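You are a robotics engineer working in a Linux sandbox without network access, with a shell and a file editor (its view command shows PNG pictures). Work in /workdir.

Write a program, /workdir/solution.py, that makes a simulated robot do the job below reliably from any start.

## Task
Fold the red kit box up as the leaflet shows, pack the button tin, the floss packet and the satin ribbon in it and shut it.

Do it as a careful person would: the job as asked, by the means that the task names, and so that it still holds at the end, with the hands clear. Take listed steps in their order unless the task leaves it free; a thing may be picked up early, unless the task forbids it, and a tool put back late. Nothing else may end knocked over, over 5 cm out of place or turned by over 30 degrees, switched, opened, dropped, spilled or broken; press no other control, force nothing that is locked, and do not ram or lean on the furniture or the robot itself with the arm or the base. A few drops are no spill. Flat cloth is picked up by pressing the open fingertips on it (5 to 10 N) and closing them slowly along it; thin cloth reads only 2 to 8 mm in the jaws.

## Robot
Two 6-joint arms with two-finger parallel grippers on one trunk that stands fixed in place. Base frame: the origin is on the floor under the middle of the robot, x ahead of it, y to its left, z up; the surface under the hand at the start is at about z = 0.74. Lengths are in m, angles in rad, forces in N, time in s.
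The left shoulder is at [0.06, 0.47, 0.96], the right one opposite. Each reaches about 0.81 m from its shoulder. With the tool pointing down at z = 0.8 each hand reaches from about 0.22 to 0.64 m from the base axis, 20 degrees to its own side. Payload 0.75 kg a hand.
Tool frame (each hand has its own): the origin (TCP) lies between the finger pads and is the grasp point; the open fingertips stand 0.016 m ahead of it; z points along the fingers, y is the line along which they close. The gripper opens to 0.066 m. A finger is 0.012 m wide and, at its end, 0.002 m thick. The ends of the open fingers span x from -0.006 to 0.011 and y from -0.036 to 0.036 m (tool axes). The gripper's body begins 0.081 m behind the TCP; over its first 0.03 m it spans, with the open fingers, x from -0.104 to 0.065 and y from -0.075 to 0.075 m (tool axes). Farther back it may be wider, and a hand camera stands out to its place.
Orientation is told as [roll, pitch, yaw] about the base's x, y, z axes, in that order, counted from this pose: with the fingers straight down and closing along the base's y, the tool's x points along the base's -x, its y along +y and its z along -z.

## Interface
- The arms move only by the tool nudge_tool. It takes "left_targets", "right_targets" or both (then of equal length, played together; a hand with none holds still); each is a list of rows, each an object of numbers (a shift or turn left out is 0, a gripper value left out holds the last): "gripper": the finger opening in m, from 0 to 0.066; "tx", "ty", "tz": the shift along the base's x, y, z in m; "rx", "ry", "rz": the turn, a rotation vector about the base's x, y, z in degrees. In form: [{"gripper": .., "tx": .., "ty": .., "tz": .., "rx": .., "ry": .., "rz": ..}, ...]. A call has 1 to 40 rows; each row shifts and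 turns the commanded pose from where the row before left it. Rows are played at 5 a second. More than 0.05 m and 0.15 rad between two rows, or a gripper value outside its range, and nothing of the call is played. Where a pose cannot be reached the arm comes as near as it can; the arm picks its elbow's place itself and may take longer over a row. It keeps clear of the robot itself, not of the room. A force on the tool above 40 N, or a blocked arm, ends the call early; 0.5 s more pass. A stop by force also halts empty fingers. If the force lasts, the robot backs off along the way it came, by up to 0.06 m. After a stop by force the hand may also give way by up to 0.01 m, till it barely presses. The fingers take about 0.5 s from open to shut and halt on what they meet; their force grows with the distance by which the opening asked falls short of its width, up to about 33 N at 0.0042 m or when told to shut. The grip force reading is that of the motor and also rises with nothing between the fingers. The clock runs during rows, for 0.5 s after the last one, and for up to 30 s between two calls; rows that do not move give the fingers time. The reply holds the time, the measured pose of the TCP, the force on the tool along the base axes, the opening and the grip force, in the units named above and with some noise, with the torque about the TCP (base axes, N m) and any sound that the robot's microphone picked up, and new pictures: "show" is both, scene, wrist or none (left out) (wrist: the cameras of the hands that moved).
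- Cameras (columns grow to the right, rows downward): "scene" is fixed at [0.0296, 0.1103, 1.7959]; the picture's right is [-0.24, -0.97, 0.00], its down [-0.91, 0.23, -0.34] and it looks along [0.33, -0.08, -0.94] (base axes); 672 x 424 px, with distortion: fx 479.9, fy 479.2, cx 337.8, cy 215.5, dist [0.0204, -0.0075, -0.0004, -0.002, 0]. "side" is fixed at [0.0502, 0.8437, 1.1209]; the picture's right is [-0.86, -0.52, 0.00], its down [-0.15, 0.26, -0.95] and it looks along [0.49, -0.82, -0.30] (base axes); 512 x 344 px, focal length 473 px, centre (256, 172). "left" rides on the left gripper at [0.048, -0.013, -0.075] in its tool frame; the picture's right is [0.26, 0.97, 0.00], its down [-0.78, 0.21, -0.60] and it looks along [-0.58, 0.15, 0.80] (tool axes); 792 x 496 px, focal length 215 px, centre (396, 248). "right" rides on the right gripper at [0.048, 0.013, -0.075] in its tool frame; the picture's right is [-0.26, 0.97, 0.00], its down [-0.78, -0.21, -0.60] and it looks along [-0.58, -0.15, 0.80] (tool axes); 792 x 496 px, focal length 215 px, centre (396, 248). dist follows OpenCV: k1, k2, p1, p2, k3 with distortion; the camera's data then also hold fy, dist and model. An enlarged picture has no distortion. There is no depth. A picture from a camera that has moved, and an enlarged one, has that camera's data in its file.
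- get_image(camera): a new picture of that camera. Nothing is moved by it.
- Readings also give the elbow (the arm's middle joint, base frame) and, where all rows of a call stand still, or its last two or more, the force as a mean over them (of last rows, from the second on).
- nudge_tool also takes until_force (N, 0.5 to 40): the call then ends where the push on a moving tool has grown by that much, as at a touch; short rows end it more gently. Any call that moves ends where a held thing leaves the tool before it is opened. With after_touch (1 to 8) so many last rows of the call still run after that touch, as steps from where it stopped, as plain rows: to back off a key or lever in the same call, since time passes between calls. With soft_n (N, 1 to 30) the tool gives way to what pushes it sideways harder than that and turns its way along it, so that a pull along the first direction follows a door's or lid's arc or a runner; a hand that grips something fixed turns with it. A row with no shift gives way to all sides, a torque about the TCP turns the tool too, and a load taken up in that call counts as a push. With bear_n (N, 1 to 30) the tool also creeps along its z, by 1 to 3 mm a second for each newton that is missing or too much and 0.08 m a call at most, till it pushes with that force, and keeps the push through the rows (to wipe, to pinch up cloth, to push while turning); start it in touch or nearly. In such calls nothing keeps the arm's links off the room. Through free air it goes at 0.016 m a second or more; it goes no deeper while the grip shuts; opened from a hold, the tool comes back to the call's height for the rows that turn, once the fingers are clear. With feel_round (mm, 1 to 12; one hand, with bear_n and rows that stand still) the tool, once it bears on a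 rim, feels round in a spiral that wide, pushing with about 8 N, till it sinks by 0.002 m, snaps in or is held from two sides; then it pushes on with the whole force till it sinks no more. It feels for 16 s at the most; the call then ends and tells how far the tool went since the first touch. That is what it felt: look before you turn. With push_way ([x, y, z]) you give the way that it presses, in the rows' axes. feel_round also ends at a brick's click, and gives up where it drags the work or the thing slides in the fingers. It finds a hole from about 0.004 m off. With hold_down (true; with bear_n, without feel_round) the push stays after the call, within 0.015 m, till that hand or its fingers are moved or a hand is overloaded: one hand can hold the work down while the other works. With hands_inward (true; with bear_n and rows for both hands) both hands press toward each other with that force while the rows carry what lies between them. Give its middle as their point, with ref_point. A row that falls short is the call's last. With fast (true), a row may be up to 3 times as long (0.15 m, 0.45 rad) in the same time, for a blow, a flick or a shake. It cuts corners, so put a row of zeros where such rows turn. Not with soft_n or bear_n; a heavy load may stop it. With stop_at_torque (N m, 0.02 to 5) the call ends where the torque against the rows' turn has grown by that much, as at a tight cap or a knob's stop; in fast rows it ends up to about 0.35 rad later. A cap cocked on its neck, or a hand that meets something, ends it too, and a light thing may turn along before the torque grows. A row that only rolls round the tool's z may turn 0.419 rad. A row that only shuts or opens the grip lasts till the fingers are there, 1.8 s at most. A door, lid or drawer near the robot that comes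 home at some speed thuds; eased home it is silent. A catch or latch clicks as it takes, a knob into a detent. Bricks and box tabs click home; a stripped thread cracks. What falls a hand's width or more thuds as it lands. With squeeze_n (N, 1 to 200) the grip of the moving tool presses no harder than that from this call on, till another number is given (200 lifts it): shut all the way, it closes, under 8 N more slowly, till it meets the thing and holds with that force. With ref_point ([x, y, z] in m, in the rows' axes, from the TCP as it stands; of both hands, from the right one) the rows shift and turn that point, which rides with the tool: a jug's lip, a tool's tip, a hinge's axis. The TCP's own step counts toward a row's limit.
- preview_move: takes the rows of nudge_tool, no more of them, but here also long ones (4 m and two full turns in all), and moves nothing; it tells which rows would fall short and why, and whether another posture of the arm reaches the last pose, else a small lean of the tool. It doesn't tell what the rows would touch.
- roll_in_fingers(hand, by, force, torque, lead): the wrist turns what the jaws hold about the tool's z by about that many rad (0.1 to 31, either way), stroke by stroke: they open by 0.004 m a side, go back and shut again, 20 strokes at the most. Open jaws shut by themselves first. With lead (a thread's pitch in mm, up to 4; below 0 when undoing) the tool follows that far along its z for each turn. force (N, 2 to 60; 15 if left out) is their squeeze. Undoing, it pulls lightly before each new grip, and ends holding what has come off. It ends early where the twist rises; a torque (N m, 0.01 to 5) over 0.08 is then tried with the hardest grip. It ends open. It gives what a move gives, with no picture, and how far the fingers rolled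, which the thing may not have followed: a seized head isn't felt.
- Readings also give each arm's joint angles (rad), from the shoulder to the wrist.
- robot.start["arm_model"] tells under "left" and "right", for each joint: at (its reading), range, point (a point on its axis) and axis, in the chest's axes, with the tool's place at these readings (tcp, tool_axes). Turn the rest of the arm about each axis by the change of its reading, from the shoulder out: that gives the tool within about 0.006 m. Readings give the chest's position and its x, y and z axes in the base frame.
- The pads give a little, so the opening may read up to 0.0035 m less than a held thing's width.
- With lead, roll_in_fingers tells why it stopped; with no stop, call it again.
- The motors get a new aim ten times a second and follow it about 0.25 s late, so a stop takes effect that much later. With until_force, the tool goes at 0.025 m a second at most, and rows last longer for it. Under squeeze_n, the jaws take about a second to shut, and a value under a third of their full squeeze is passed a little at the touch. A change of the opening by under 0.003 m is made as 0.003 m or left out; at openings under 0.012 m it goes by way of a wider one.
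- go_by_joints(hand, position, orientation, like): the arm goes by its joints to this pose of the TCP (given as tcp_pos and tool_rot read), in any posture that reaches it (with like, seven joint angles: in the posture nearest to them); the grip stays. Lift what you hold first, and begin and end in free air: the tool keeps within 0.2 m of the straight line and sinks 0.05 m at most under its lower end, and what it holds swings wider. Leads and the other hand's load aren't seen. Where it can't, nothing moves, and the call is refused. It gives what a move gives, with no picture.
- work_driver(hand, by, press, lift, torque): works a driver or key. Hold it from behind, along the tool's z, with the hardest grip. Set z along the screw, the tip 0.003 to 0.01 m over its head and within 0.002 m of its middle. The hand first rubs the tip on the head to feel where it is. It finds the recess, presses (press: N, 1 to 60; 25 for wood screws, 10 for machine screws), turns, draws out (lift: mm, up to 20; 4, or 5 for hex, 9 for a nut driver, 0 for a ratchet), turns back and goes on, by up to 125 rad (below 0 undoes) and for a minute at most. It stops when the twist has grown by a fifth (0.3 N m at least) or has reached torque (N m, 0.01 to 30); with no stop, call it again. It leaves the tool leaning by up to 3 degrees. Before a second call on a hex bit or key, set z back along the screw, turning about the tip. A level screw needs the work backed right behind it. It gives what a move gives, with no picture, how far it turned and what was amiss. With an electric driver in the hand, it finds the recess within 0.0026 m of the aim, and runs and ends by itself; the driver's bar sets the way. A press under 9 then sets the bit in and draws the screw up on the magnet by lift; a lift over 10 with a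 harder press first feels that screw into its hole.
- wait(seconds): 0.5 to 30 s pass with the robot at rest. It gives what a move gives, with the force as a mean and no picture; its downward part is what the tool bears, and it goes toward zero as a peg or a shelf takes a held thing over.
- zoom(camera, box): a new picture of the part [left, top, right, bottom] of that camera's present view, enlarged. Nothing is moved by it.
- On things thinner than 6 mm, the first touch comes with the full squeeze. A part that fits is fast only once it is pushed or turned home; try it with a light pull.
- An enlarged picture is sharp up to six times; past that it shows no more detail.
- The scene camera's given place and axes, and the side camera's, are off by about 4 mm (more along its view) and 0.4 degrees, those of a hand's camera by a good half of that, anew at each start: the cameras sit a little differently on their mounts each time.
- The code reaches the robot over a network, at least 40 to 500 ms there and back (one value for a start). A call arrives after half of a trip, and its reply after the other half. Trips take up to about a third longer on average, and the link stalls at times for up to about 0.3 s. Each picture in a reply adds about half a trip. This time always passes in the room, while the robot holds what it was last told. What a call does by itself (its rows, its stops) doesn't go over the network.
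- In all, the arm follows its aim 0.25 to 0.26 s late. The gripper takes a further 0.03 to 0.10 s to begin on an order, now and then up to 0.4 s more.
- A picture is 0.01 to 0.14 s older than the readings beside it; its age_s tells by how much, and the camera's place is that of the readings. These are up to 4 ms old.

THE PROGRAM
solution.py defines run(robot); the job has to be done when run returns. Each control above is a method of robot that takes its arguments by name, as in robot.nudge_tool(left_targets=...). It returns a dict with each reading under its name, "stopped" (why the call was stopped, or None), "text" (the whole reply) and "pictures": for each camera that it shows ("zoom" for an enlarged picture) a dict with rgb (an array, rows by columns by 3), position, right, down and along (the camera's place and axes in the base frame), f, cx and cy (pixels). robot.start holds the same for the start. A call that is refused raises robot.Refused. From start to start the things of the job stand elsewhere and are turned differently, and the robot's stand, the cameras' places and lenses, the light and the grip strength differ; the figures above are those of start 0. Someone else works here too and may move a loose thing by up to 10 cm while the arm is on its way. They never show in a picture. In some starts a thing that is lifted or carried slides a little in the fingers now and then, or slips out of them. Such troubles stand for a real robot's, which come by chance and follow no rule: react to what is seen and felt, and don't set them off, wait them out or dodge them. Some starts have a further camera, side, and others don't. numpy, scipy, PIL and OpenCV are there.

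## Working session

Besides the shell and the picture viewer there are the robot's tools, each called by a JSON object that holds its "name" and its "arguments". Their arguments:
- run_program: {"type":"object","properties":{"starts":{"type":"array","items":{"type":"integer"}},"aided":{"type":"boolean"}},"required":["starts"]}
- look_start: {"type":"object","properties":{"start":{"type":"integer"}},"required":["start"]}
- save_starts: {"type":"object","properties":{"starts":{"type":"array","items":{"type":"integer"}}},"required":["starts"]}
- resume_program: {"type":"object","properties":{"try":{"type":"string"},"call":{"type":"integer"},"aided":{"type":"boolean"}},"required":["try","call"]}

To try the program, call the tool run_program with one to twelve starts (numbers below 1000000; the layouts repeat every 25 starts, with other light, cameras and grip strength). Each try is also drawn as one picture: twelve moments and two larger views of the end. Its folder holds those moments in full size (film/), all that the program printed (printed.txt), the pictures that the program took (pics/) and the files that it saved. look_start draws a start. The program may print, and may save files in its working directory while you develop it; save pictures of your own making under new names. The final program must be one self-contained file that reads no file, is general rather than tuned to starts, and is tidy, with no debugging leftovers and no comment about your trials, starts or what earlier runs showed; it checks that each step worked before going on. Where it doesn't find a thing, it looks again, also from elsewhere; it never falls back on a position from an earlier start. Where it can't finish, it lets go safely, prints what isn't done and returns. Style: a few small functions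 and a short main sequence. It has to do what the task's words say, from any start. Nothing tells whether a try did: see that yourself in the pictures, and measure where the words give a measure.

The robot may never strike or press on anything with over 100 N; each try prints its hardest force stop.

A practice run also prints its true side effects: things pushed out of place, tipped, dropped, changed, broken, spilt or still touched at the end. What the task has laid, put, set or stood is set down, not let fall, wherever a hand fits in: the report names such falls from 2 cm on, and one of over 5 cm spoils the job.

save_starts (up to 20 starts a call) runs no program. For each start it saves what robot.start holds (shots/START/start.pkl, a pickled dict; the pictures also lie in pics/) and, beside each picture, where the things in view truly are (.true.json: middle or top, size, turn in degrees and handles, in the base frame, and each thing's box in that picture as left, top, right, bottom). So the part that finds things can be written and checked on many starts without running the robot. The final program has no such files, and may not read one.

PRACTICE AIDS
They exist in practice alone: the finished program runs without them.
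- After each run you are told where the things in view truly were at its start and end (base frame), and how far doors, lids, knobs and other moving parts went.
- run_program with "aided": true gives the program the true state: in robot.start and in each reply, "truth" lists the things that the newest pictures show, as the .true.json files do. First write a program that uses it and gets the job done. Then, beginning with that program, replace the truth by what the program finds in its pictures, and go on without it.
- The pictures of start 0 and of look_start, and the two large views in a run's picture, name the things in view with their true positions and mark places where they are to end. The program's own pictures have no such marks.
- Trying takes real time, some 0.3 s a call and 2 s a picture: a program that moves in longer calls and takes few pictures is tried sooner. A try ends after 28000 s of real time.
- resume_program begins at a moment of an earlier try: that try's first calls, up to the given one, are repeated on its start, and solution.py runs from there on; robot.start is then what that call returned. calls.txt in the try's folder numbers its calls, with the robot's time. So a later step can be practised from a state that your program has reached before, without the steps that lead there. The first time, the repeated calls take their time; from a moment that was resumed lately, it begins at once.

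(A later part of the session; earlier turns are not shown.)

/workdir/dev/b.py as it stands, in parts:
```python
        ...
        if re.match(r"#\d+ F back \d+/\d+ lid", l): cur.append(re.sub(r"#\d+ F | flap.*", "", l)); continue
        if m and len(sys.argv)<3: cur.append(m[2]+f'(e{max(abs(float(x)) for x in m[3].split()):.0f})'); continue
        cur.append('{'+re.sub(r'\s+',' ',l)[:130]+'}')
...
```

{"name": "run_program", "arguments": {"starts": [7,25,26,27,29,30,31,32,33,34], "aided": true}}

```text
start 7: the program ran to its end; ended at 1347 s after 434 calls; force stops 0; side effects: none; picture: runs/056_start7/film.png
truly, at the start (base frame, m): red kit box middle [0.459, 0.079, 0.741], turned -176.0 degrees; button tin middle [0.623, 0.314, 0.749], turned -178.0 degrees; red kit box inside top [0.459, 0.078, 0.742], turned -176.0 degrees; floss packet middle [0.489, 0.352, 0.749], turned -9.0 degrees; satin ribbon middle [0.565, -0.452, 0.749], turned 145.0 degrees; red kit box right back ear middle [0.361, -0.038, 0.741], turned to 0.0 degrees (shut 90.0, open 0.0); red kit box right lid wing middle [0.378, -0.149, 0.741], turned to 0.0 degrees (shut 90.0, open 0.0); red kit box right front ear middle [0.344, 0.182, 0.741], turned to -0.0 degrees (shut 90.0, open 0.0); red kit box back wall middle [0.467, -0.031, 0.741], turned to -0.0 degrees (shut 90.0, open 0.0); red kit box lid middle [0.475, -0.138, 0.741], turned to 0.0 degrees (shut 90.0, open 0.0); red kit box wall top middle [0.448, 0.218, 0.741], turned to -0.0 degrees (shut 90.0, open 0.0); red kit box front wall middle [0.45, 0.19, 0.741], turned to -0.0 degrees (shut 90.0, open 0.0); red kit box inner wall middle [0.446, 0.246, 0.741], turned to -0.0 degrees (shut 90.0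, open 0.0); red kit box right side middle [0.352, 0.071, 0.741], turned to -0.0 degrees (shut 90.0, open 0.0); red kit box lid flap middle [0.483, -0.24, 0.741], turned to 0.0 degrees (shut 90.0, open 0.0); red kit box left lid wing middle [0.573, -0.134, 0.741], turned to 0.0 degrees (shut 90.0, open 0.0)
truly, at the end (base frame, m): red kit box middle [0.403, 0.009, 0.741], turned -178.0 degrees; button tin middle [0.429, 0.04, 0.751], turned -87.0 degrees; red kit box inside top [0.403, 0.008, 0.742], turned -178.0 degrees; floss packet middle [0.37, 0.03, 0.751], turned -87.0 degrees; satin ribbon middle [0.419, -0.033, 0.751], turned 56.0 degrees; red kit box wall top middle [0.399, 0.092, 0.793], turned to 96.0 degrees (shut 90.0, open 0.0); red kit box right front ear middle [0.347, 0.089, 0.767], turned to 89.6 degrees (shut 90.0, open 0.0)
truly, parts that move: red kit box right back ear turns from 90 (shut) to 0 (open) degrees: 0 at the start, -22.4 to 164.6 on the way, 97 at the end; red kit box right lid wing turns from 90 (shut) to 0 (open) degrees: 0 at the start, 0 to 159.1 on the way, 94.7 at the end; red kit box right front ear turns from 90 (shut) to 0 (open) degrees: -0 at the start, -22.5 to 133.1 on the way, 89.6 at the end; red kit box back wall turns from 90 (shut) to 0 (open) degrees: -0 at the start, -0.6 to 90.6 on the way, 88.5 at the end; red kit box lid turns from 90 (shut) to 0 (open) degrees: 0 at the start, -1 to 93.5 on the way, 93.5 at the end; red kit box wall top turns from 90 (shut) to 0 (open) degrees: -0 at the start, -0 to 116.2 on the way, 96 at the end; red kit box front wall turns from 90 (shut) to 0 (open) degrees: -0 at the start, -0 to 90.5 on the way, 89.5 at the end; red kit box inner wall turns from 90 (shut) to 0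 (open) degrees: -0 at the start, -0.1 to 92.4 on the way, 83.2 at the end

start 25: the program ran to its end; ended at 1194 s after 408 calls; force stops 0; side effects: none; picture: runs/056_start25/film.png
truly, at the start (base frame, m): red kit box middle [0.405, 0.036, 0.741], turned 175.0 degrees; button tin middle [0.358, 0.318, 0.749], turned 24.0 degrees; red kit box inside top [0.405, 0.035, 0.742], turned 175.0 degrees; floss packet middle [0.544, 0.387, 0.749], turned -134.0 degrees; satin ribbon middle [0.414, -0.467, 0.749], turned -1.0 degrees; red kit box right back ear middle [0.289, -0.064, 0.741], turned to 0.0 degrees (shut 90.0, open 0.0); red kit box right lid wing middle [0.288, -0.176, 0.741], turned to 0.0 degrees (shut 90.0, open 0.0); red kit box back wall middle [0.396, -0.074, 0.741], turned to -0.0 degrees (shut 90.0, open 0.0); red kit box right side middle [0.299, 0.045, 0.741], turned to -0.0 degrees (shut 90.0, open 0.0); red kit box lid middle [0.386, -0.181, 0.741], turned to 0.0 degrees (shut 90.0, open 0.0); red kit box inner wall middle [0.42, 0.202, 0.741], turned to -0.0 degrees (shut 90.0, open 0.0); red kit box wall top middle [0.417, 0.174, 0.741], turned to -0.0 degrees (shut 90.0, open 0.0); red kit box right front ear middle [0.309, 0.156, 0.741], turned to -0.0 degrees (shut 90.0, open 0.0); red kit box front wall middle [0.415, 0.146, 0.741], turned to -0.0 degrees (shut 90.0, open 0.0); red kit box left back ear middle [0.502, -0.083, 0.741], turned to 0.0 degrees (shut 90.0, open 0.0); red kit box lid flap middle [0.377, -0.283, 0.741], turned to 0.0 degrees (shut 90.0, open 0.0)
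truly, at the end (base frame, m): red kit box middle [0.408, 0.001, 0.741], turned -180.0 degrees; button tin middle [0.434, 0.032, 0.751], turned 91.0 degrees; red kit box inside top [0.408, 0.0, 0.742], turned -180.0 degrees; floss packet middle [0.38, 0.02, 0.751], turned -90.0 degrees; satin ribbon middle [0.422, -0.044, 0.751], turned 84.0 degrees; red kit box right front ear middle [0.356, 0.083, 0.767], turned to 89.6 degrees (shut 90.0, open 0.0); red kit box wall top middle [0.408, 0.084, 0.793], turned to 90.8 degrees (shut 90.0, open 0.0)
truly, parts that move: red kit box right back ear turns from 90 (shut) to 0 (open) degrees: 0 at the start, -22.1 to 163.8 on the way, 95.3 at the end; red kit box right lid wing turns from 90 (shut) to 0 (open) degrees: 0 at the start, 0 to 161.6 on the way, 96.1 at the end; red kit box back wall turns from 90 (shut) to 0 (open) degrees: -0 at the start, -0.2 to 90.6 on the way, 88.3 at the end; red kit box right side turns from 90 (shut) to 0 (open) degrees: -0 at the start, -0 to 147 on the way, 89.3 at the end; red kit box lid turns from 90 (shut) to 0 (open) degrees: 0 at the start, -1 to 91.9 on the way, 91.9 at the end; red kit box inner wall turns from 90 (shut) to 0 (open) degrees: -0 at the start, -0.1 to 125.8 on the way, 88.4 at the end; red kit box wall top turns from 90 (shut) to 0 (open) degrees: -0 at the start, -0.2 to 92.2 on the way, 90.8 at the end; red kit box right front ear turns from 90 (shut) to 0 (open) degrees: -0 at the start, -22.1 to 131.2 on the way, 89.6 at the end

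start 26: the program ran to its end; ended at 1469 s after 491 calls; force stops 0; side effects: none; picture: runs/056_start26/film.png
truly, at the start (base frame, m): red kit box middle [0.461, 0.03, 0.741], turned -174.0 degrees; button tin middle [0.603, 0.357, 0.749], turned 53.0 degrees; red kit box inside top [0.461, 0.029, 0.742], turned -174.0 degrees; floss packet middle [0.401, 0.294, 0.749], turned -65.0 degrees; satin ribbon middle [0.402, -0.429, 0.749], turned -56.0 degrees; red kit box right back ear middle [0.367, -0.09, 0.741], turned to 0.0 degrees (shut 90.0, open 0.0); red kit box inner wall middle [0.444, 0.196, 0.741], turned to -0.0 degrees (shut 90.0, open 0.0); red kit box right side middle [0.355, 0.019, 0.741], turned to -0.0 degrees (shut 90.0, open 0.0); red kit box right front ear middle [0.343, 0.13, 0.741], turned to -0.0 degrees (shut 90.0, open 0.0); red kit box wall top middle [0.447, 0.169, 0.741], turned to -0.0 degrees (shut 90.0, open 0.0); red kit box front wall middle [0.45, 0.14, 0.741], turned to -0.0 degrees (shut 90.0, open 0.0); red kit box right lid wing middle [0.387, -0.2, 0.741], turned to 0.0 degrees (shut 90.0, open 0.0); red kit box back wall middle [0.473, -0.08, 0.741], turned to -0.0 degrees (shut 90.0, open 0.0); red kit box left front ear middle [0.556, 0.152, 0.741], turned to -0.0 degrees (shut 90.0, open 0.0); red kit box lid middle [0.484, -0.186, 0.741], turned to 0.0 degrees (shut 90.0, open 0.0); red kit box left side middle [0.568, 0.041, 0.741], turned to -0.0 degrees (shut 90.0, open 0.0)
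truly, at the end (base frame, m): red kit box middle [0.406, 0.006, 0.741], turned 179.0 degrees; button tin middle [0.434, 0.035, 0.751], turned 89.0 degrees; red kit box inside top [0.406, 0.005, 0.742], turned 179.0 degrees; floss packet middle [0.376, 0.024, 0.751], turned -91.0 degrees; satin ribbon middle [0.427, -0.041, 0.751], turned 33.0 degrees; red kit box right front ear middle [0.355, 0.089, 0.767], turned to 89.6 degrees (shut 90.0, open 0.0); red kit box wall top middle [0.407, 0.089, 0.793], turned to 91.8 degrees (shut 90.0, open 0.0)
truly, parts that move: red kit box right back ear turns from 90 (shut) to 0 (open) degrees: 0 at the start, -22.6 to 165.4 on the way, 97.7 at the end; red kit box inner wall turns from 90 (shut) to 0 (open) degrees: -0 at the start, -0.1 to 106.7 on the way, 87.4 at the end; red kit box right side turns from 90 (shut) to 0 (open) degrees: -0 at the start, -0 to 147.3 on the way, 89.4 at the end; red kit box right front ear turns from 90 (shut) to 0 (open) degrees: -0 at the start, -22.7 to 136.9 on the way, 89.6 at the end; red kit box wall top turns from 90 (shut) to 0 (open) degrees: -0 at the start, -0 to 106.1 on the way, 91.8 at the end; red kit box front wall turns from 90 (shut) to 0 (open) degrees: -0 at the start, -0 to 90.6 on the way, 89.5 at the end; red kit box right lid wing turns from 90 (shut) to 0 (open) degrees: 0 at the start, 0 to 160.4 on the way, 95.5 at the end; red kit box back wall turns from 90 (shut) to 0 (open) degrees: -0 at the start, -0.2 to 90.6 on the way, 88.6 at the end

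start 27: the program ran to its end; ended at 1305 s after 480 calls; force stops 0; side effects: none; picture: runs/056_start27/film.png
truly, at the start (base frame, m): red kit box middle [0.369, 0.084, 0.741], turned 161.0 degrees; button tin middle [0.514, 0.343, 0.749], turned -37.0 degrees; red kit box inside top [0.369, 0.083, 0.742], turned 161.0 degrees; floss packet middle [0.376, 0.35, 0.749], turned -64.0 degrees; satin ribbon middle [0.601, -0.417, 0.749], turned -30.0 degrees; red kit box front wall middle [0.406, 0.189, 0.741], turned to -0.0 degrees (shut 90.0, open 0.0); red kit box wall top middle [0.415, 0.216, 0.741], turned to -0.0 degrees (shut 90.0, open 0.0); red kit box right front ear middle [0.305, 0.225, 0.741], turned to -0.0 degrees (shut 90.0, open 0.0); red kit box inner wall middle [0.424, 0.242, 0.741], turned to -0.0 degrees (shut 90.0, open 0.0); red kit box lid middle [0.298, -0.121, 0.741], turned to -0.0 degrees (shut 90.0, open 0.0); red kit box right side middle [0.268, 0.119, 0.741], turned to -0.0 degrees (shut 90.0, open 0.0); red kit box back wall middle [0.333, -0.02, 0.741], turned to -0.0 degrees (shut 90.0, open 0.0); red kit box right lid wing middle [0.204, -0.093, 0.741], turned to 0.0 degrees (shut 90.0, open 0.0); red kit box right back ear middle [0.232, 0.015, 0.741], turned to 0.0 degrees (shut 90.0, open 0.0); red kit box left front ear middle [0.507, 0.155, 0.741], turned to -0.0 degrees (shut 90.0, open 0.0); red kit box left lid wing middle [0.389, -0.157, 0.741], turned to 0.0 degrees (shut 90.0, open 0.0)
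truly, at the end (base frame, m): red kit box middle [0.405, 0.007, 0.741], turned -180.0 degrees; button tin middle [0.431, 0.036, 0.751], turned -91.0 degrees; red kit box inside top [0.405, 0.006, 0.742], turned -180.0 degrees; floss packet middle [0.373, 0.029, 0.751], turned -89.0 degrees; satin ribbon middle [0.426, -0.041, 0.751], turned 61.0 degrees; corner post middle [0.37, -0.85, 0.793], turned -90.0 degrees; red kit box wall top middle [0.404, 0.09, 0.793], turned to 95.0 degrees (shut 90.0, open 0.0); red kit box right front ear middle [0.353, 0.089, 0.767], turned to 89.6 degrees (shut 90.0, open 0.0)
truly, parts that move: red kit box front wall turns from 90 (shut) to 0 (open) degrees: -0 at the start, -0 to 90.5 on the way, 89.5 at the end; red kit box wall top turns from 90 (shut) to 0 (open) degrees: -0 at the start, -0 to 102.5 on the way, 95 at the end; red kit box right front ear turns from 90 (shut) to 0 (open) degrees: -0 at the start, -25.9 to 132.7 on the way, 89.6 at the end; red kit box inner wall turns from 90 (shut) to 0 (open) degrees: -0 at the start, -0 to 99.3 on the way, 84.1 at the end; red kit box lid turns from 90 (shut) to 0 (open) degrees: -0 at the start, -1.1 to 92.6 on the way, 92.6 at the end; red kit box right side turns from 90 (shut) to 0 (open) degrees: -0 at the start, -0 to 148.3 on the way, 89.7 at the end; red kit box back wall turns from 90 (shut) to 0 (open) degrees: -0 at the start, -0.8 to 90.6 on the way, 87.7 at the end; red kit box right lid wing turns from 90 (shut) to 0 (open) degrees: 0 at the start, 0 to 158.6 on the way, 94.3 at the end

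start 29: the program ran to its end; ended at 1298 s after 497 calls; force stops 0; side effects: none; picture: runs/056_start29/film.png
truly, at the start (base frame, m): red kit box middle [0.46, 0.158, 0.741], turned 160.0 degrees; button tin middle [0.624, 0.293, 0.75], turned 162.0 degrees; red kit box inside top [0.46, 0.156, 0.742], turned 160.0 degrees; floss packet middle [0.367, 0.383, 0.749], turned 165.0 degrees; satin ribbon middle [0.441, -0.322, 0.749], turned 167.0 degrees; red kit box right front ear middle [0.399, 0.299, 0.741], turned to -0.0 degrees (shut 90.0, open 0.0); red kit box wall top middle [0.508, 0.288, 0.741], turned to 0.0 degrees (shut 90.0, open 0.0); red kit box inner wall middle [0.518, 0.314, 0.741], turned to 0.0 degrees (shut 90.0, open 0.0); red kit box right lid wing middle [0.291, -0.016, 0.741], turned to 0.0 degrees (shut 90.0, open 0.0); red kit box right side middle [0.36, 0.195, 0.741], turned to -0.0 degrees (shut 90.0, open 0.0); red kit box front wall middle [0.499, 0.261, 0.741], turned to -0.0 degrees (shut 90.0, open 0.0); red kit box lid middle [0.384, -0.047, 0.741], turned to 0.0 degrees (shut 90.0, open 0.0); red kit box right back ear middle [0.322, 0.092, 0.741], turned to 0.0 degrees (shut 90.0, open 0.0); red kit box lid flap middle [0.348, -0.143, 0.741], turned to 0.0 degrees (shut 90.0, open 0.0); red kit box back wall middle [0.421, 0.054, 0.741], turned to -0.0 degrees (shut 90.0, open 0.0); red kit box left lid wing middle [0.475, -0.084, 0.741], turned to 0.0 degrees (shut 90.0, open 0.0)
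truly, at the end (base frame, m): red kit box middle [0.407, 0.003, 0.741], turned -179.0 degrees; button tin middle [0.435, 0.032, 0.751], turned -88.0 degrees; red kit box inside top [0.407, 0.002, 0.742], turned -179.0 degrees; floss packet middle [0.374, 0.025, 0.751], turned 91.0 degrees; satin ribbon middle [0.422, -0.039, 0.751], turned 78.0 degrees; corner post middle [0.37, -0.85, 0.793], turned -90.0 degrees
truly, parts that move: red kit box right front ear turns from 90 (shut) to 0 (open) degrees: -0 at the start, -27.6 to 132.3 on the way, 89.6 at the end; red kit box wall top turns from 90 (shut) to 0 (open) degrees: 0 at the start, 0 to 105.4 on the way, 95.6 at the end; red kit box inner wall turns from 90 (shut) to 0 (open) degrees: 0 at the start, 0 to 92.1 on the way, 83.6 at the end; red kit box right lid wing turns from 90 (shut) to 0 (open) degrees: 0 at the start, 0 to 159.8 on the way, 95 at the end; red kit box right side turns from 90 (shut) to 0 (open) degrees: -0 at the start, -0 to 148.9 on the way, 89.7 at the end; red kit box front wall turns from 90 (shut) to 0 (open) degrees: -0 at the start, -0 to 90.5 on the way, 89.5 at the end; red kit box lid turns from 90 (shut) to 0 (open) degrees: 0 at the start, -1.1 to 93.1 on the way, 93.1 at the end; red kit box right back ear turns from 90 (shut) to 0 (open) degrees: 0 at the start, -27.5 to 166.3 on the way, 97.4 at the end

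start 30: the program ran to its end; ended at 1278 s after 436 calls; force stops 0; side effects: none; picture: runs/056_start30/film.png
truly, at the start (base frame, m): red kit box middle [0.452, 0.09, 0.741], turned 4.0 degrees; button tin middle [0.322, 0.495, 0.749], turned 65.0 degrees; red kit box inside top [0.452, 0.091, 0.742], turned 4.0 degrees; floss packet middle [0.47, 0.531, 0.749], turned 169.0 degrees; satin ribbon middle [0.466, -0.221, 0.749], turned 75.0 degrees; red kit box left front ear middle [0.354, -0.029, 0.741], turned to -0.0 degrees (shut 90.0, open 0.0); red kit box left side middle [0.346, 0.082, 0.741], turned to -0.0 degrees (shut 90.0, open 0.0); red kit box front wall middle [0.461, -0.02, 0.741], turned to -0.0 degrees (shut 90.0, open 0.0); red kit box left back ear middle [0.338, 0.192, 0.741], turned to 0.0 degrees (shut 90.0, open 0.0); red kit box wall top middle [0.463, -0.048, 0.741], turned to -0.0 degrees (shut 90.0, open 0.0); red kit box inner wall middle [0.465, -0.076, 0.741], turned to -0.0 degrees (shut 90.0, open 0.0); red kit box back wall middle [0.444, 0.201, 0.741], turned to -0.0 degrees (shut 90.0, open 0.0); red kit box lid flap middle [0.428, 0.41, 0.741], turned to 0.0 degrees (shut 90.0, open 0.0); red kit box lid middle [0.436, 0.307, 0.741], turned to 0.0 degrees (shut 90.0, open 0.0); red kit box left lid wing middle [0.338, 0.304, 0.741], turned to 0.0 degrees (shut 90.0, open 0.0); red kit box right front ear middle [0.567, -0.013, 0.741], turned to -0.0 degrees (shut 90.0, open 0.0)
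truly, at the end (base frame, m): red kit box middle [0.403, -0.006, 0.741], turned -1.0 degrees; button tin middle [0.433, 0.023, 0.751], turned 89.0 degrees; red kit box inside top [0.403, -0.005, 0.742], turned -1.0 degrees; floss packet middle [0.377, 0.025, 0.751], turned 89.0 degrees; satin ribbon middle [0.419, -0.043, 0.751], turned 170.0 degrees; corner post middle [0.32, -0.75, 0.793], turned -90.0 degrees; corner post middle [0.32, -0.81, 0.793], turned -90.0 degrees; door panel middle [0.436, -0.775, 0.793], turned -90.0 degrees; corner post middle [0.32, -0.87, 0.793], turned -90.0 degrees; red kit box left front ear middle [0.35, -0.088, 0.767], turned to 89.6 degrees (shut 90.0, open 0.0); red kit box wall top middle [0.402, -0.089, 0.793], turned to 95.1 degrees (shut 90.0, open 0.0)
truly, parts that move: red kit box left front ear turns from 90 (shut) to 0 (open) degrees: -0 at the start, -24.5 to 133.6 on the way, 89.6 at the end; red kit box left side turns from 90 (shut) to 0 (open) degrees: -0 at the start, -0 to 147.8 on the way, 89.7 at the end; red kit box front wall turns from 90 (shut) to 0 (open) degrees: -0 at the start, -0 to 90.5 on the way, 89.5 at the end; red kit box left back ear turns from 90 (shut) to 0 (open) degrees: 0 at the start, -24.5 to 165 on the way, 95.9 at the end; red kit box wall top turns from 90 (shut) to 0 (open) degrees: -0 at the start, -0 to 114.3 on the way, 95.1 at the end; red kit box inner wall turns from 90 (shut) to 0 (open) degrees: -0 at the start, -0.1 to 99.6 on the way, 84.1 at the end; red kit box back wall turns from 90 (shut) to 0 (open) degrees: -0 at the start, -0.2 to 90.6 on the way, 88.5 at the end; red kit box lid flap turns from 90 (shut) to 0 (open) degrees: 0 at the start, 0 to 126.9 on the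 way, 86.5 at the end

start 31: the program ran to its end; ended at 1149 s after 444 calls; force stops 0; side effects: none; picture: runs/056_start31/film.png
truly, at the start (base frame, m): red kit box middle [0.443, -0.066, 0.741], turned 5.0 degrees; button tin middle [0.654, 0.322, 0.749], turned 73.0 degrees; red kit box inside top [0.442, -0.065, 0.742], turned 5.0 degrees; floss packet middle [0.349, 0.343, 0.749], turned 29.0 degrees; satin ribbon middle [0.47, -0.402, 0.749], turned 156.0 degrees; red kit box lid middle [0.424, 0.151, 0.741], turned to 0.0 degrees (shut 90.0, open 0.0); red kit box left lid wing middle [0.326, 0.146, 0.741], turned to 0.0 degrees (shut 90.0, open 0.0); red kit box lid flap middle [0.416, 0.253, 0.741], turned to 0.0 degrees (shut 90.0, open 0.0); red kit box back wall middle [0.433, 0.044, 0.741], turned to -0.0 degrees (shut 90.0, open 0.0); red kit box left back ear middle [0.327, 0.034, 0.741], turned to 0.0 degrees (shut 90.0, open 0.0); red kit box right lid wing middle [0.522, 0.163, 0.741], turned to 0.0 degrees (shut 90.0, open 0.0); red kit box left side middle [0.336, -0.075, 0.741], turned to -0.0 degrees (shut 90.0, open 0.0); red kit box right back ear middle [0.54, 0.052, 0.741], turned to 0.0 degrees (shut 90.0, open 0.0); red kit box left front ear middle [0.346, -0.187, 0.741], turned to -0.0 degrees (shut 90.0, open 0.0); red kit box front wall middle [0.452, -0.177, 0.741], turned to -0.0 degrees (shut 90.0, open 0.0); red kit box wall top middle [0.454, -0.205, 0.741], turned to -0.0 degrees (shut 90.0, open 0.0)
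truly, at the end (base frame, m): red kit box middle [0.399, -0.002, 0.741], turned 0.0 degrees; button tin middle [0.74, 0.297, 0.749], turned 71.0 degrees; red kit box inside top [0.399, -0.001, 0.742], turned 0.0 degrees; floss packet middle [0.442, 0.436, 0.749], turned 0.0 degrees; satin ribbon middle [0.47, -0.402, 0.749], turned 156.0 degrees; red kit box lid flap middle [0.398, 0.259, 0.881], turned to 62.3 degrees (shut 90.0, open 0.0); red kit box left lid wing middle [0.323, 0.185, 0.834], turned to 95.2 degrees (shut 90.0, open 0.0); red kit box lid middle [0.398, 0.194, 0.814], turned to -0.7 degrees (shut 90.0, open 0.0); red kit box right lid wing middle [0.475, 0.186, 0.834], turned to 91.4 degrees (shut 90.0, open 0.0); red kit box left front ear middle [0.347, -0.084, 0.767], turned to 89.6 degrees (shut 90.0, open 0.0); red kit box wall top middle [0.399, -0.084, 0.793], turned to 95.3 degrees (shut 90.0, open 0.0)
truly, parts that move: red kit box lid turns from 90 (shut) to 0 (open) degrees: 0 at the start, -1.1 to 8 on the way, -0.7 at the end; red kit box left lid wing turns from 90 (shut) to 0 (open) degrees: 0 at the start, 0 to 160.1 on the way, 95.2 at the end; red kit box lid flap turns from 90 (shut) to 0 (open) degrees: 0 at the start, 0 to 107.3 on the way, 62.3 at the end; red kit box back wall turns from 90 (shut) to 0 (open) degrees: -0 at the start, -0.6 to 86.7 on the way, 33.9 at the end; red kit box left back ear turns from 90 (shut) to 0 (open) degrees: 0 at the start, -20.7 to 166.8 on the way, 98.7 at the end; red kit box right lid wing turns from 90 (shut) to 0 (open) degrees: 0 at the start, 0 to 154.1 on the way, 91.4 at the end; red kit box left side turns from 90 (shut) to 0 (open) degrees: -0 at the start, -0 to 146.5 on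 the way, 89.7 at the end; red kit box right back ear turns from 90 (shut) to 0 (open) degrees: 0 at the start, -8.7 to 166.3 on the way, 98.3 at the end

start 32: the program ran to its end; ended at 1083 s after 394 calls; force stops 0; side effects: none; picture: runs/056_start32/film.png
truly, at the start (base frame, m): red kit box middle [0.459, 0.079, 0.741], turned -176.0 degrees; button tin middle [0.623, 0.314, 0.749], turned -178.0 degrees; red kit box inside top [0.459, 0.078, 0.742], turned -176.0 degrees; floss packet middle [0.489, 0.352, 0.749], turned -9.0 degrees; satin ribbon middle [0.565, -0.452, 0.749], turned 145.0 degrees; red kit box inner wall middle [0.446, 0.246, 0.741], turned to -0.0 degrees (shut 90.0, open 0.0); red kit box wall top middle [0.448, 0.218, 0.741], turned to -0.0 degrees (shut 90.0, open 0.0); red kit box right front ear middle [0.344, 0.182, 0.741], turned to -0.0 degrees (shut 90.0, open 0.0); red kit box front wall middle [0.45, 0.19, 0.741], turned to -0.0 degrees (shut 90.0, open 0.0); red kit box left front ear middle [0.556, 0.199, 0.741], turned to -0.0 degrees (shut 90.0, open 0.0); red kit box right side middle [0.352, 0.071, 0.741], turned to -0.0 degrees (shut 90.0, open 0.0); red kit box left side middle [0.565, 0.088, 0.741], turned to -0.0 degrees (shut 90.0, open 0.0); red kit box right back ear middle [0.361, -0.038, 0.741], turned to 0.0 degrees (shut 90.0, open 0.0); red kit box right lid wing middle [0.378, -0.149, 0.741], turned to 0.0 degrees (shut 90.0, open 0.0); red kit box back wall middle [0.467, -0.031, 0.741], turned to -0.0 degrees (shut 90.0, open 0.0); red kit box lid middle [0.475, -0.138, 0.741], turned to 0.0 degrees (shut 90.0, open 0.0)
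truly, at the end (base frame, m): red kit box middle [0.402, 0.013, 0.741], turned -178.0 degrees; button tin middle [0.431, 0.042, 0.751], turned -88.0 degrees; red kit box inside top [0.402, 0.012, 0.742], turned -178.0 degrees; floss packet middle [0.37, 0.032, 0.751], turned -87.0 degrees; satin ribbon middle [0.417, -0.031, 0.751], turned 56.0 degrees; red kit box wall top middle [0.399, 0.096, 0.793], turned to 95.5 degrees (shut 90.0, open 0.0); red kit box right front ear middle [0.347, 0.093, 0.767], turned to 89.6 degrees (shut 90.0, open 0.0)
truly, parts that move: red kit box inner wall turns from 90 (shut) to 0 (open) degrees: -0 at the start, -0 to 100 on the way, 83.7 at the end; red kit box wall top turns from 90 (shut) to 0 (open) degrees: -0 at the start, -0 to 111.6 on the way, 95.5 at the end; red kit box right front ear turns from 90 (shut) to 0 (open) degrees: -0 at the start, -24.2 to 133.4 on the way, 89.6 at the end; red kit box front wall turns from 90 (shut) to 0 (open) degrees: -0 at the start, -0 to 91 on the way, 89.5 at the end; red kit box left front ear turns from 90 (shut) to 0 (open) degrees: -0 at the start, -6.8 to 130.9 on the way, 89.6 at the end; red kit box right side turns from 90 (shut) to 0 (open) degrees: -0 at the start, -0 to 147.7 on the way, 90.3 at the end; red kit box left side turns from 90 (shut) to 0 (open) degrees: -0 at the start, -0 to 141 on the way, 90.1 at the end; red kit box right back ear turns from 90 (shut) to 0 (open) degrees: 0 at the start, -24.2 to 165.2 on the way, 98 at the end

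start 33: the program ran to its end; ended at 434 s after 216 calls; force stops 0; side effects: none; picture: runs/056_start33/film.png
truly, at the start (base frame, m): red kit box middle [0.357, 0.119, 0.741], turned -40.0 degrees; button tin middle [0.32, 0.353, 0.749], turned 16.0 degrees; red kit box inside top [0.358, 0.12, 0.742], turned -40.0 degrees; floss packet middle [0.385, 0.513, 0.749], turned -75.0 degrees; satin ribbon middle [0.573, -0.221, 0.749], turned 169.0 degrees; red kit box wall top middle [0.268, 0.013, 0.741], turned to -0.0 degrees (shut 90.0, open 0.0); red kit box front wall middle [0.286, 0.034, 0.741], turned to -0.0 degrees (shut 90.0, open 0.0); red kit box inner wall middle [0.25, -0.009, 0.741], turned to -0.0 degrees (shut 90.0, open 0.0); red kit box right front ear middle [0.367, -0.035, 0.741], turned to -0.0 degrees (shut 90.0, open 0.0); red kit box left front ear middle [0.204, 0.102, 0.741], turned to -0.0 degrees (shut 90.0, open 0.0); red kit box left lid wing middle [0.425, 0.352, 0.741], turned to 0.0 degrees (shut 90.0, open 0.0); red kit box right side middle [0.439, 0.05, 0.741], turned to -0.0 degrees (shut 90.0, open 0.0); red kit box left back ear middle [0.346, 0.272, 0.741], turned to 0.0 degrees (shut 90.0, open 0.0); red kit box left side middle [0.275, 0.188, 0.741], turned to -0.0 degrees (shut 90.0, open 0.0); red kit box lid middle [0.497, 0.286, 0.741], turned to 0.0 degrees (shut 90.0, open 0.0); red kit box back wall middle [0.428, 0.204, 0.741], turned to -0.0 degrees (shut 90.0, open 0.0)
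truly, at the end (base frame, m): red kit box middle [0.388, -0.049, 0.741], turned 0.0 degrees; button tin middle [0.476, 0.452, 0.749], turned -1.0 degrees; red kit box inside top [0.389, -0.048, 0.742], turned 0.0 degrees; floss packet middle [0.385, 0.513, 0.749], turned -75.0 degrees; satin ribbon middle [0.573, -0.221, 0.749], turned 169.0 degrees; red kit box lid flap middle [0.391, 0.271, 0.741], turned to 0.0 degrees (shut 90.0, open 0.0); corner post middle [0.32, -0.75, 0.793], turned -90.0 degrees; red kit box inner wall middle [0.387, -0.216, 0.741], turned to -0.0 degrees (shut 90.0, open 0.0); red kit box left front ear middle [0.3, -0.159, 0.766], turned to -11.5 degrees (shut 90.0, open 0.0); red kit box left lid wing middle [0.292, 0.173, 0.741], turned to 0.1 degrees (shut 90.0, open 0.0); red kit box wall top middle [0.387, -0.188, 0.741], turned to 0.1 degrees (shut 90.0, open 0.0); corner post middle [0.32, -0.81, 0.793], turned -90.0 degrees; door panel middle [0.436, -0.775, 0.793], turned -90.0 degrees; red kit box lid middle [0.39, 0.169, 0.741], turned to -0.0 degrees (shut 90.0, open 0.0); red kit box front wall middle [0.388, -0.16, 0.741], turned to 0.0 degrees (shut 90.0, open 0.0); red kit box right lid wing middle [0.488, 0.172, 0.741], turned to 0.1 degrees (shut 90.0, open 0.0)
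truly, parts that move: red kit box wall top turns from 90 (shut) to 0 (open) degrees: -0 at the start, -0 to 0.1 on the way, 0.1 at the end; red kit box front wall turns from 90 (shut) to 0 (open) degrees: -0 at the start, -0 to 0.1 on the way, 0 at the end; red kit box inner wall turns from 90 (shut) to 0 (open) degrees: -0 at the start, -0 to -0 on the way, -0 at the end; red kit box right front ear turns from 90 (shut) to 0 (open) degrees: -0 at the start, -0 to -0 on the way, 0 at the end; red kit box left front ear turns from 90 (shut) to 0 (open) degrees: -0 at the start, -26.2 to -0 on the way, -11.5 at the end; red kit box left lid wing turns from 90 (shut) to 0 (open) degrees: 0 at the start, 0 to 0.1 on the way, 0.1 at the end; red kit box right side turns from 90 (shut) to 0 (open) degrees: -0 at the start, -0 to -0 on the way, 0 at the end; red kit box left back ear turns from 90 (shut) to 0 (open) degrees: 0 at the start, -26.1 to 0.1 on the way, -11.5 at the end

start 34: the program ran to its end; ended at 1083 s after 405 calls; force stops 0; side effects: none; picture: runs/056_start34/film.png
truly, at the start (base frame, m): red kit box middle [0.436, -0.056, 0.741], turned 11.0 degrees; button tin middle [0.652, 0.386, 0.749], turned 138.0 degrees; red kit box inside top [0.435, -0.055, 0.742], turned 11.0 degrees; floss packet middle [0.439, 0.378, 0.749], turned 170.0 degrees; satin ribbon middle [0.473, -0.321, 0.749], turned -15.0 degrees; red kit box left side middle [0.33, -0.075, 0.741], turned to 0.0 degrees (shut 90.0, open 0.0); red kit box left back ear middle [0.31, 0.033, 0.741], turned to 0.0 degrees (shut 90.0, open 0.0); red kit box left front ear middle [0.351, -0.185, 0.741], turned to -0.0 degrees (shut 90.0, open 0.0); red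 kit box lid flap middle [0.377, 0.259, 0.741], turned to 0.0 degrees (shut 90.0, open 0.0); red kit box back wall middle [0.415, 0.053, 0.741], turned to -0.0 degrees (shut 90.0, open 0.0); red kit box lid middle [0.396, 0.158, 0.741], turned to 0.0 degrees (shut 90.0, open 0.0); red kit box left lid wing middle [0.298, 0.144, 0.741], turned to 0.0 degrees (shut 90.0, open 0.0); red kit box front wall middle [0.456, -0.165, 0.741], turned to -0.0 degrees (shut 90.0, open 0.0); red kit box wall top middle [0.461, -0.193, 0.741], turned to -0.0 degrees (shut 90.0, open 0.0); red kit box right lid wing middle [0.491, 0.18, 0.741], turned to 0.0 degrees (shut 90.0, open 0.0); red kit box inner wall middle [0.466, -0.22, 0.741], turned to -0.0 degrees (shut 90.0, open 0.0)
truly, at the end (base frame, m): red kit box middle [0.407, -0.007, 0.741], turned -2.0 degrees; button tin middle [0.438, 0.023, 0.751], turned 88.0 degrees; red kit box inside top [0.407, -0.005, 0.742], turned -2.0 degrees; floss packet middle [0.377, 0.015, 0.751], turned -92.0 degrees; satin ribbon middle [0.421, -0.049, 0.751], turned 74.0 degrees; red kit box wall top middle [0.404, -0.089, 0.793], turned to 94.8 degrees (shut 90.0, open 0.0); red kit box left front ear middle [0.352, -0.087, 0.767], turned to 89.6 degrees (shut 90.0, open 0.0)
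truly, parts that move: red kit box left side turns from 90 (shut) to 0 (open) degrees: 0 at the start, 0 to 149.6 on the way, 90.1 at the end; red kit box left back ear turns from 90 (shut) to 0 (open) degrees: 0 at the start, -27.7 to 164.9 on the way, 97.6 at the end; red kit box left front ear turns from 90 (shut) to 0 (open) degrees: -0 at the start, -27.7 to 132.8 on the way, 89.6 at the end; red kit box lid flap turns from 90 (shut) to 0 (open) degrees: 0 at the start, 0 to 122.9 on the way, 87.4 at the end; red kit box back wall turns from 90 (shut) to 0 (open) degrees: -0 at the start, -0.2 to 90.6 on the way, 88.4 at the end; red kit box lid turns from 90 (shut) to 0 (open) degrees: 0 at the start, -1 to 92.5 on the way, 92.5 at the end; red kit box left lid wing turns from 90 (shut) to 0 (open) degrees: 0 at the start, 0 to 158.4 on the way, 94.1 at the end; red kit box front wall turns from 90 (shut) to 0 (open) degrees: -0 at the start, -0 to 90.9 on the way, 89.5 at the end
```

```bash
cd /workdir; sed -i 's/if m and len(sys.argv)<3: cur.append(m\[2\]+/if re.match(r"#\\d+ F back \\d+\/\\d+ lid", l): cur.append(re.sub(r"#\\d+ F | flap.*", "", l)); continue\n        if m and len(sys.argv)<3: cur.append(m[2]+/' dev/b.py; python3 dev/b.py 056 | sed 's/{END.*//' | cut -c1-1300
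```

```text
##### 056_start25
cal#27: (10, (1.5)) side 1 (402,38,-4.7)  | near#51: 7/9 87/87 | far#76: 7/8 84/83 | ears#96: -1/-1 73/74 -10/-9 75/74 | hem#152: 10/0 6/0 1/0 0/0 1/0 1/0 1/1 15/15 76/75 | front#169: 20/20 45/48 | lock#202: clicks 87/90 | fear#213: 3/-1 99/97 | near_ear#233: -10/-9 99/98 | fwing#258: 11/10 92/91 | nwing#283: 12/14 97/96 | flap#300: -1/0 27/26 64/63 | back#331: 18/18 34/34 | tin#346: . . . . | floss#362: . . . . | ribbon#377: . . . . | shut#401: back 95/34 lid 82/92 | 
##### 056_start26
cal#27: (10, (1.7)) side 1 (457,36,6.4)  | near#93: . #36:packet-none-close_in . . . . . -2/0 1/0 1/0 1/0 4/3 35/35 90/87 | far#118: -2/0 8/9 84/84 | ears#144: -2/-1 75/76 -9/-9 69/69 73/73 | hem#204: 1/0 -1/0 -2/0 -1/0 -2/0 -1/0 -1/0 1/2 24/23 74/71 | front#221: 27/20 42/45(e4) | lock#275: {#234 !! stopped in row 2 (left hand): the held thing left the tool; the commanded pose is now the measured one roll_over<lock_fron} {Trouble: stopped in row 2 (left hand): the held thing left the tool; the commanded pose is now the measured one} {#243 F (397,-27,-0.3) ERR [-2.3 -8.4] 0.0} clicks 89/90 | fear#286: -2/-1 101/100 | near_ear#306: -11/-9 101/99 | fwing#331: 1/0 9/11 89/90 | nwing#356: 2/0 12/10 96/96 | flap#383: -1/0 4/4 35/35 64/64 | back#414: 18/19 34/34 | tin#430: . . . . | floss#445: . . . . | ribbon#460: . . . . | shut#484: back 95/34 lid 82/92 | 
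##### 056_start27
cal#27: (10, (1.3)) side 1 (363,86,-18.8)  | near#62: #31:packet-none-search . -1/0 4/4 35/35 89/88 | far#164: -1/0 -1/0 -1/0 -1/0 -1/0 -1/0 -1/0 -1/0 -1/0 -1/0 {Trouble: the far side doesn't come up} -1/0 -1/0 -1/0 -1/0 -1/0 -1/0 -1/0 -1/0 -1/0 -1/0 {Trouble: the far side doesn't come up} -1/0 -1/0 -1/0 -1/0 -1/0 -1/0 -1/0 -1/0 -1/0 -1/0 {Trouble: the far side doesn't come up} -1/0 7/8 84/84 | ears#184: -2/-1 74/75 -12/-11 74/73 | hem#214: 3/0 3/2 18/16 78/75 | front#231: 27/22 45/48(e5) | lock#264: clicks 88/90 | fear#275: -1/-1 99/98 | near_ear#295: -12/-11 99/98 | fwing#320: 1/0 9/9 90/91 | nwing#350: 1/0 3/3 31/32 95/94 | flap#372: 1/0 8/7 63/63 | back#403: 17/18 33/34 | tin#418: . . . . | floss#433: . . . . | ribbon#449: . . . . | shut#473: back 93/34 lid 85/93 | 
##### 056_start29
cal#27: (9, (0.9)) side 1 (457,156,-20.4)  | near#74: . . . . -1/0 0/0 9/9 88/88 | far#168: 0/0 0/0 0/0 0/0 0/0 0/0 0/0 0/0 0/0 {Trouble: the far side doesn't come up} -0/0 -0/0 -0/0 -0/0 -0/0 -0/0 -0/0 -0/0 -0/0 -0/0 {Trouble: the far side doesn't come up} -0/0 -1/0 -1/0 -1/0 -1/0 -1/0 -1/0 -1/0 -1/0 -0/0 {Trouble: the far side doesn't come up} -0/0 8/8 86/84 | ears#188: -1/-1 74/74 -13/-12 75/74 | hem#233: 2/0 1/0 0/0 1/0 2/1 20/17 76/73 | front#250: 19/20(e4) 43/49(e6) | lock#283: clicks 89/90 | fear#294: -1/-1 99/99 | near_ear#314: -12/-12 100/99 | fwing#339: 9/11 91/91 | nwing#364: 12/14 96/95 | flap#381: 26/26 62/62 | back#412: 18/18 33/34 | tin#436: . . . . . . | floss#451: . . . . | ribbon#466: . . . . | shut#490: back 87/34 lid 93/93 | 
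##### 056_start30
cal#27: (10, (1.0)) side -1 (453,90,4.3)  | near#80: . . . . 0/0 -0/0 -1/0 7/8 88/88 | far#111: 7/8 83/82 86/86 | ears#131: -1/-1 74/74 -11/-10 74/74 | hem#176: 2/0 1/0 1/0 1/0 2/1 26/23 79/75 | front#193: 25/19 45/46 | lock#226: clicks 89/90 | fear#237: -1/-1 100/99 | near_ear#257: -11/-10 99/98 | fwing#282: 9/10 92/92 | nwing#307: 1/0 10/10 95/94 | flap#329: -1/0 1/0 31/30 63/63 | back#360: 17/18 34/34 | tin#375: . . . . | floss#390: . . {#385 packet [370. 5. 83.] err [ 1.4 -7.2] true [368.9 11.9 806. ] 89.0 tilt 7 set_down} . | ribbon#405: . . . . | shut#429: back 75/34 lid 102/93 | 
##### 056_start31
cal#27: (10, (1.1)) side -1 (446,-68,4.5)  | near#69: . . . . 8/9 87/87 | far#94: 7/8 84/84 | ears#114: -2/-1 75/75 -9/-8 74/74 | hem#159: 3/0 1/0 1/0 1/0 2/1 24/22 77/74 | front#176: 19/20(e5) 43/50(e7) | lock#229: {#188 !! stopped in row 4 (right hand): the held thing left the tool; the commanded pose is now the measured one follow<roll_over<l} {Trouble: stopped in row 4 (right hand): the held thing left the tool; the commanded pose is now the measured one} {#197 F (396,35,1.5) ERR [0.7 8.4] -0.1} clicks 95/90 | fear#248: -1/-1 99/99 | near_ear#268: -5/-8 100/99 | fwing#293: 8/10 91/92 | nwing#318: 1/0 7/8 96/95 | flap#335: 26/25 63/62 | back#366: 17/18 33/34 | . . . . {Trouble: the left hand can't reach [711. 301. 775.]} . . {Trouble: the left hand can't reach [710. 302. 775.]} . . {Trouble: the left hand can't reach [709. 302. 775.]} . . {Trouble: the left hand can't reach [712. 301. 775.]} . . {Trouble: the left hand can't reach [712. 301. 775.]} {GAVE UP tin} 
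##### 056_start32
cal#27: (10, (1.9)) side 1 (458,75,3.2)  | near#62: -2/0 -1/0(e3) -1/1(e3) -1/1(e3) 24/27(e3) 89/87 | far#87: -2/0 7/9 84/83 | ears#107: -2/-1 74/76 -10/-10 74/74 | hem#137: 4/0 2/1 24/22 77/74 | front#154: 23/20 45/49(e5) | lock#187: clicks 88/90 | fear#198: 0/-1(e3) 102/100 | near_ear#218: -10/-10 100/98 | fwing#243: 1/0(e3) 9/10(e3) 91/91(e3) | nwing#268: {#252 F (425,165,1.0) ERR [-2. -2.4] 0.4} 7/8(e3) 94/94(e4) | flap#285: 1/0(e4) 6/4(e3) 63/63(e4) | back#316: 0/0(e4) 17/18(e4) 34/34 | tin#332: . . . . | floss#347: . . . . | ribbon#363: . . . . | shut#387: back 99/34 lid 82/94 | 
##### 056_start33
cal#27: (10, (2.0)) side -1 (356,120,-39.4)  | near#93: . . . . -1/0 1/0 -1/0 -1/0 -0/0 15/15 88/88 | -0/0 -0/0 -0/0 -0/0 -0/0 -0/0 -0/0 -0/0 -0/0 {Trouble: the far side doesn't come up} 0/0 0/0 0/0 0/0 0/0 0/0 0/0 0/0 0/0 0/0 {Trouble: the far side doesn't come up} -0/0 -0/0 -0/0 -0/0 -0/0 -0/0 -0/0 -0/0 -0/0 -0/0 {Trouble: the far side doesn't come up} -0/0 -0/0 -0/0 -0/0 -0/0 -0/0 -0/0 -0/0 -0/0 -0/0 {Trouble: the far side doesn't come up} -0/0 -0/0 -0/0 -0/0 -0/0 -0/0 -0/0 -0/0 -0/0 -0/0 {Trouble: the far side doesn't come up} {GAVE UP far} 
##### 056_start34
cal#27: (10, (1.3)) side -1 (430,-54,11.1)  | near#69: . . . . -1/0 7/8 89/88 | far#94: 8/8 83/83 | ears#114: -1/-1 74/75 -14/-13 74/74 | hem#144: 2/0 3/2 20/17 78/75 | front#161: 22/19 43/48(e6) | lock#194: clicks 89/90 | fear#205: -1/-1 100/98 | near_ear#225: -13/-13 99/98 | fwing#250: 1/0 8/10 90/90 | nwing#275: 13/13 94/94 | flap#297: 0/-0 24/23 64/63 | back#328: 17/18 33/34 | tin#344: . . . . | floss#359: . . . . | ribbon#374: . . . . | shut#398: back 94/33 lid 84/92 | 
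##### 056_start7
cal#27: (10, (2.0)) side 1 (457,76,3.2)  | near#77: #31:ribbon-none-search #33:ribbon-none-search #36:ribbon-none-search #39:ribbon-none-search . -2/0 -1/0 8/10 88/87 | far#102: -2/0 8/9 85/84 | ears#122: -1/-1 74/75 -9/-9 74/74 | hem#167: 1/0 1/0 1/0 1/0 2/1 24/22 79/76 | front#184: 25/18 45/48(e4) | lock#217: clicks 89/90 | fear#228: -0/-1 100/99 | near_ear#248: -10/-9 99/98 | fwing#273: 0/0(e3) 9/10(e3) 95/95 | nwing#298: 12/12 95/95(e3) | flap#325: -0/0(e4) 2/-0 5/3 35/35(e3) 64/64(e3) | back#356: 0/0(e4) 18/19 34/34 | tin#372: . . . . | floss#387: . . . . | ribbon#403: . . . . | shut#427: back 94/34 lid 85/94 | 
```

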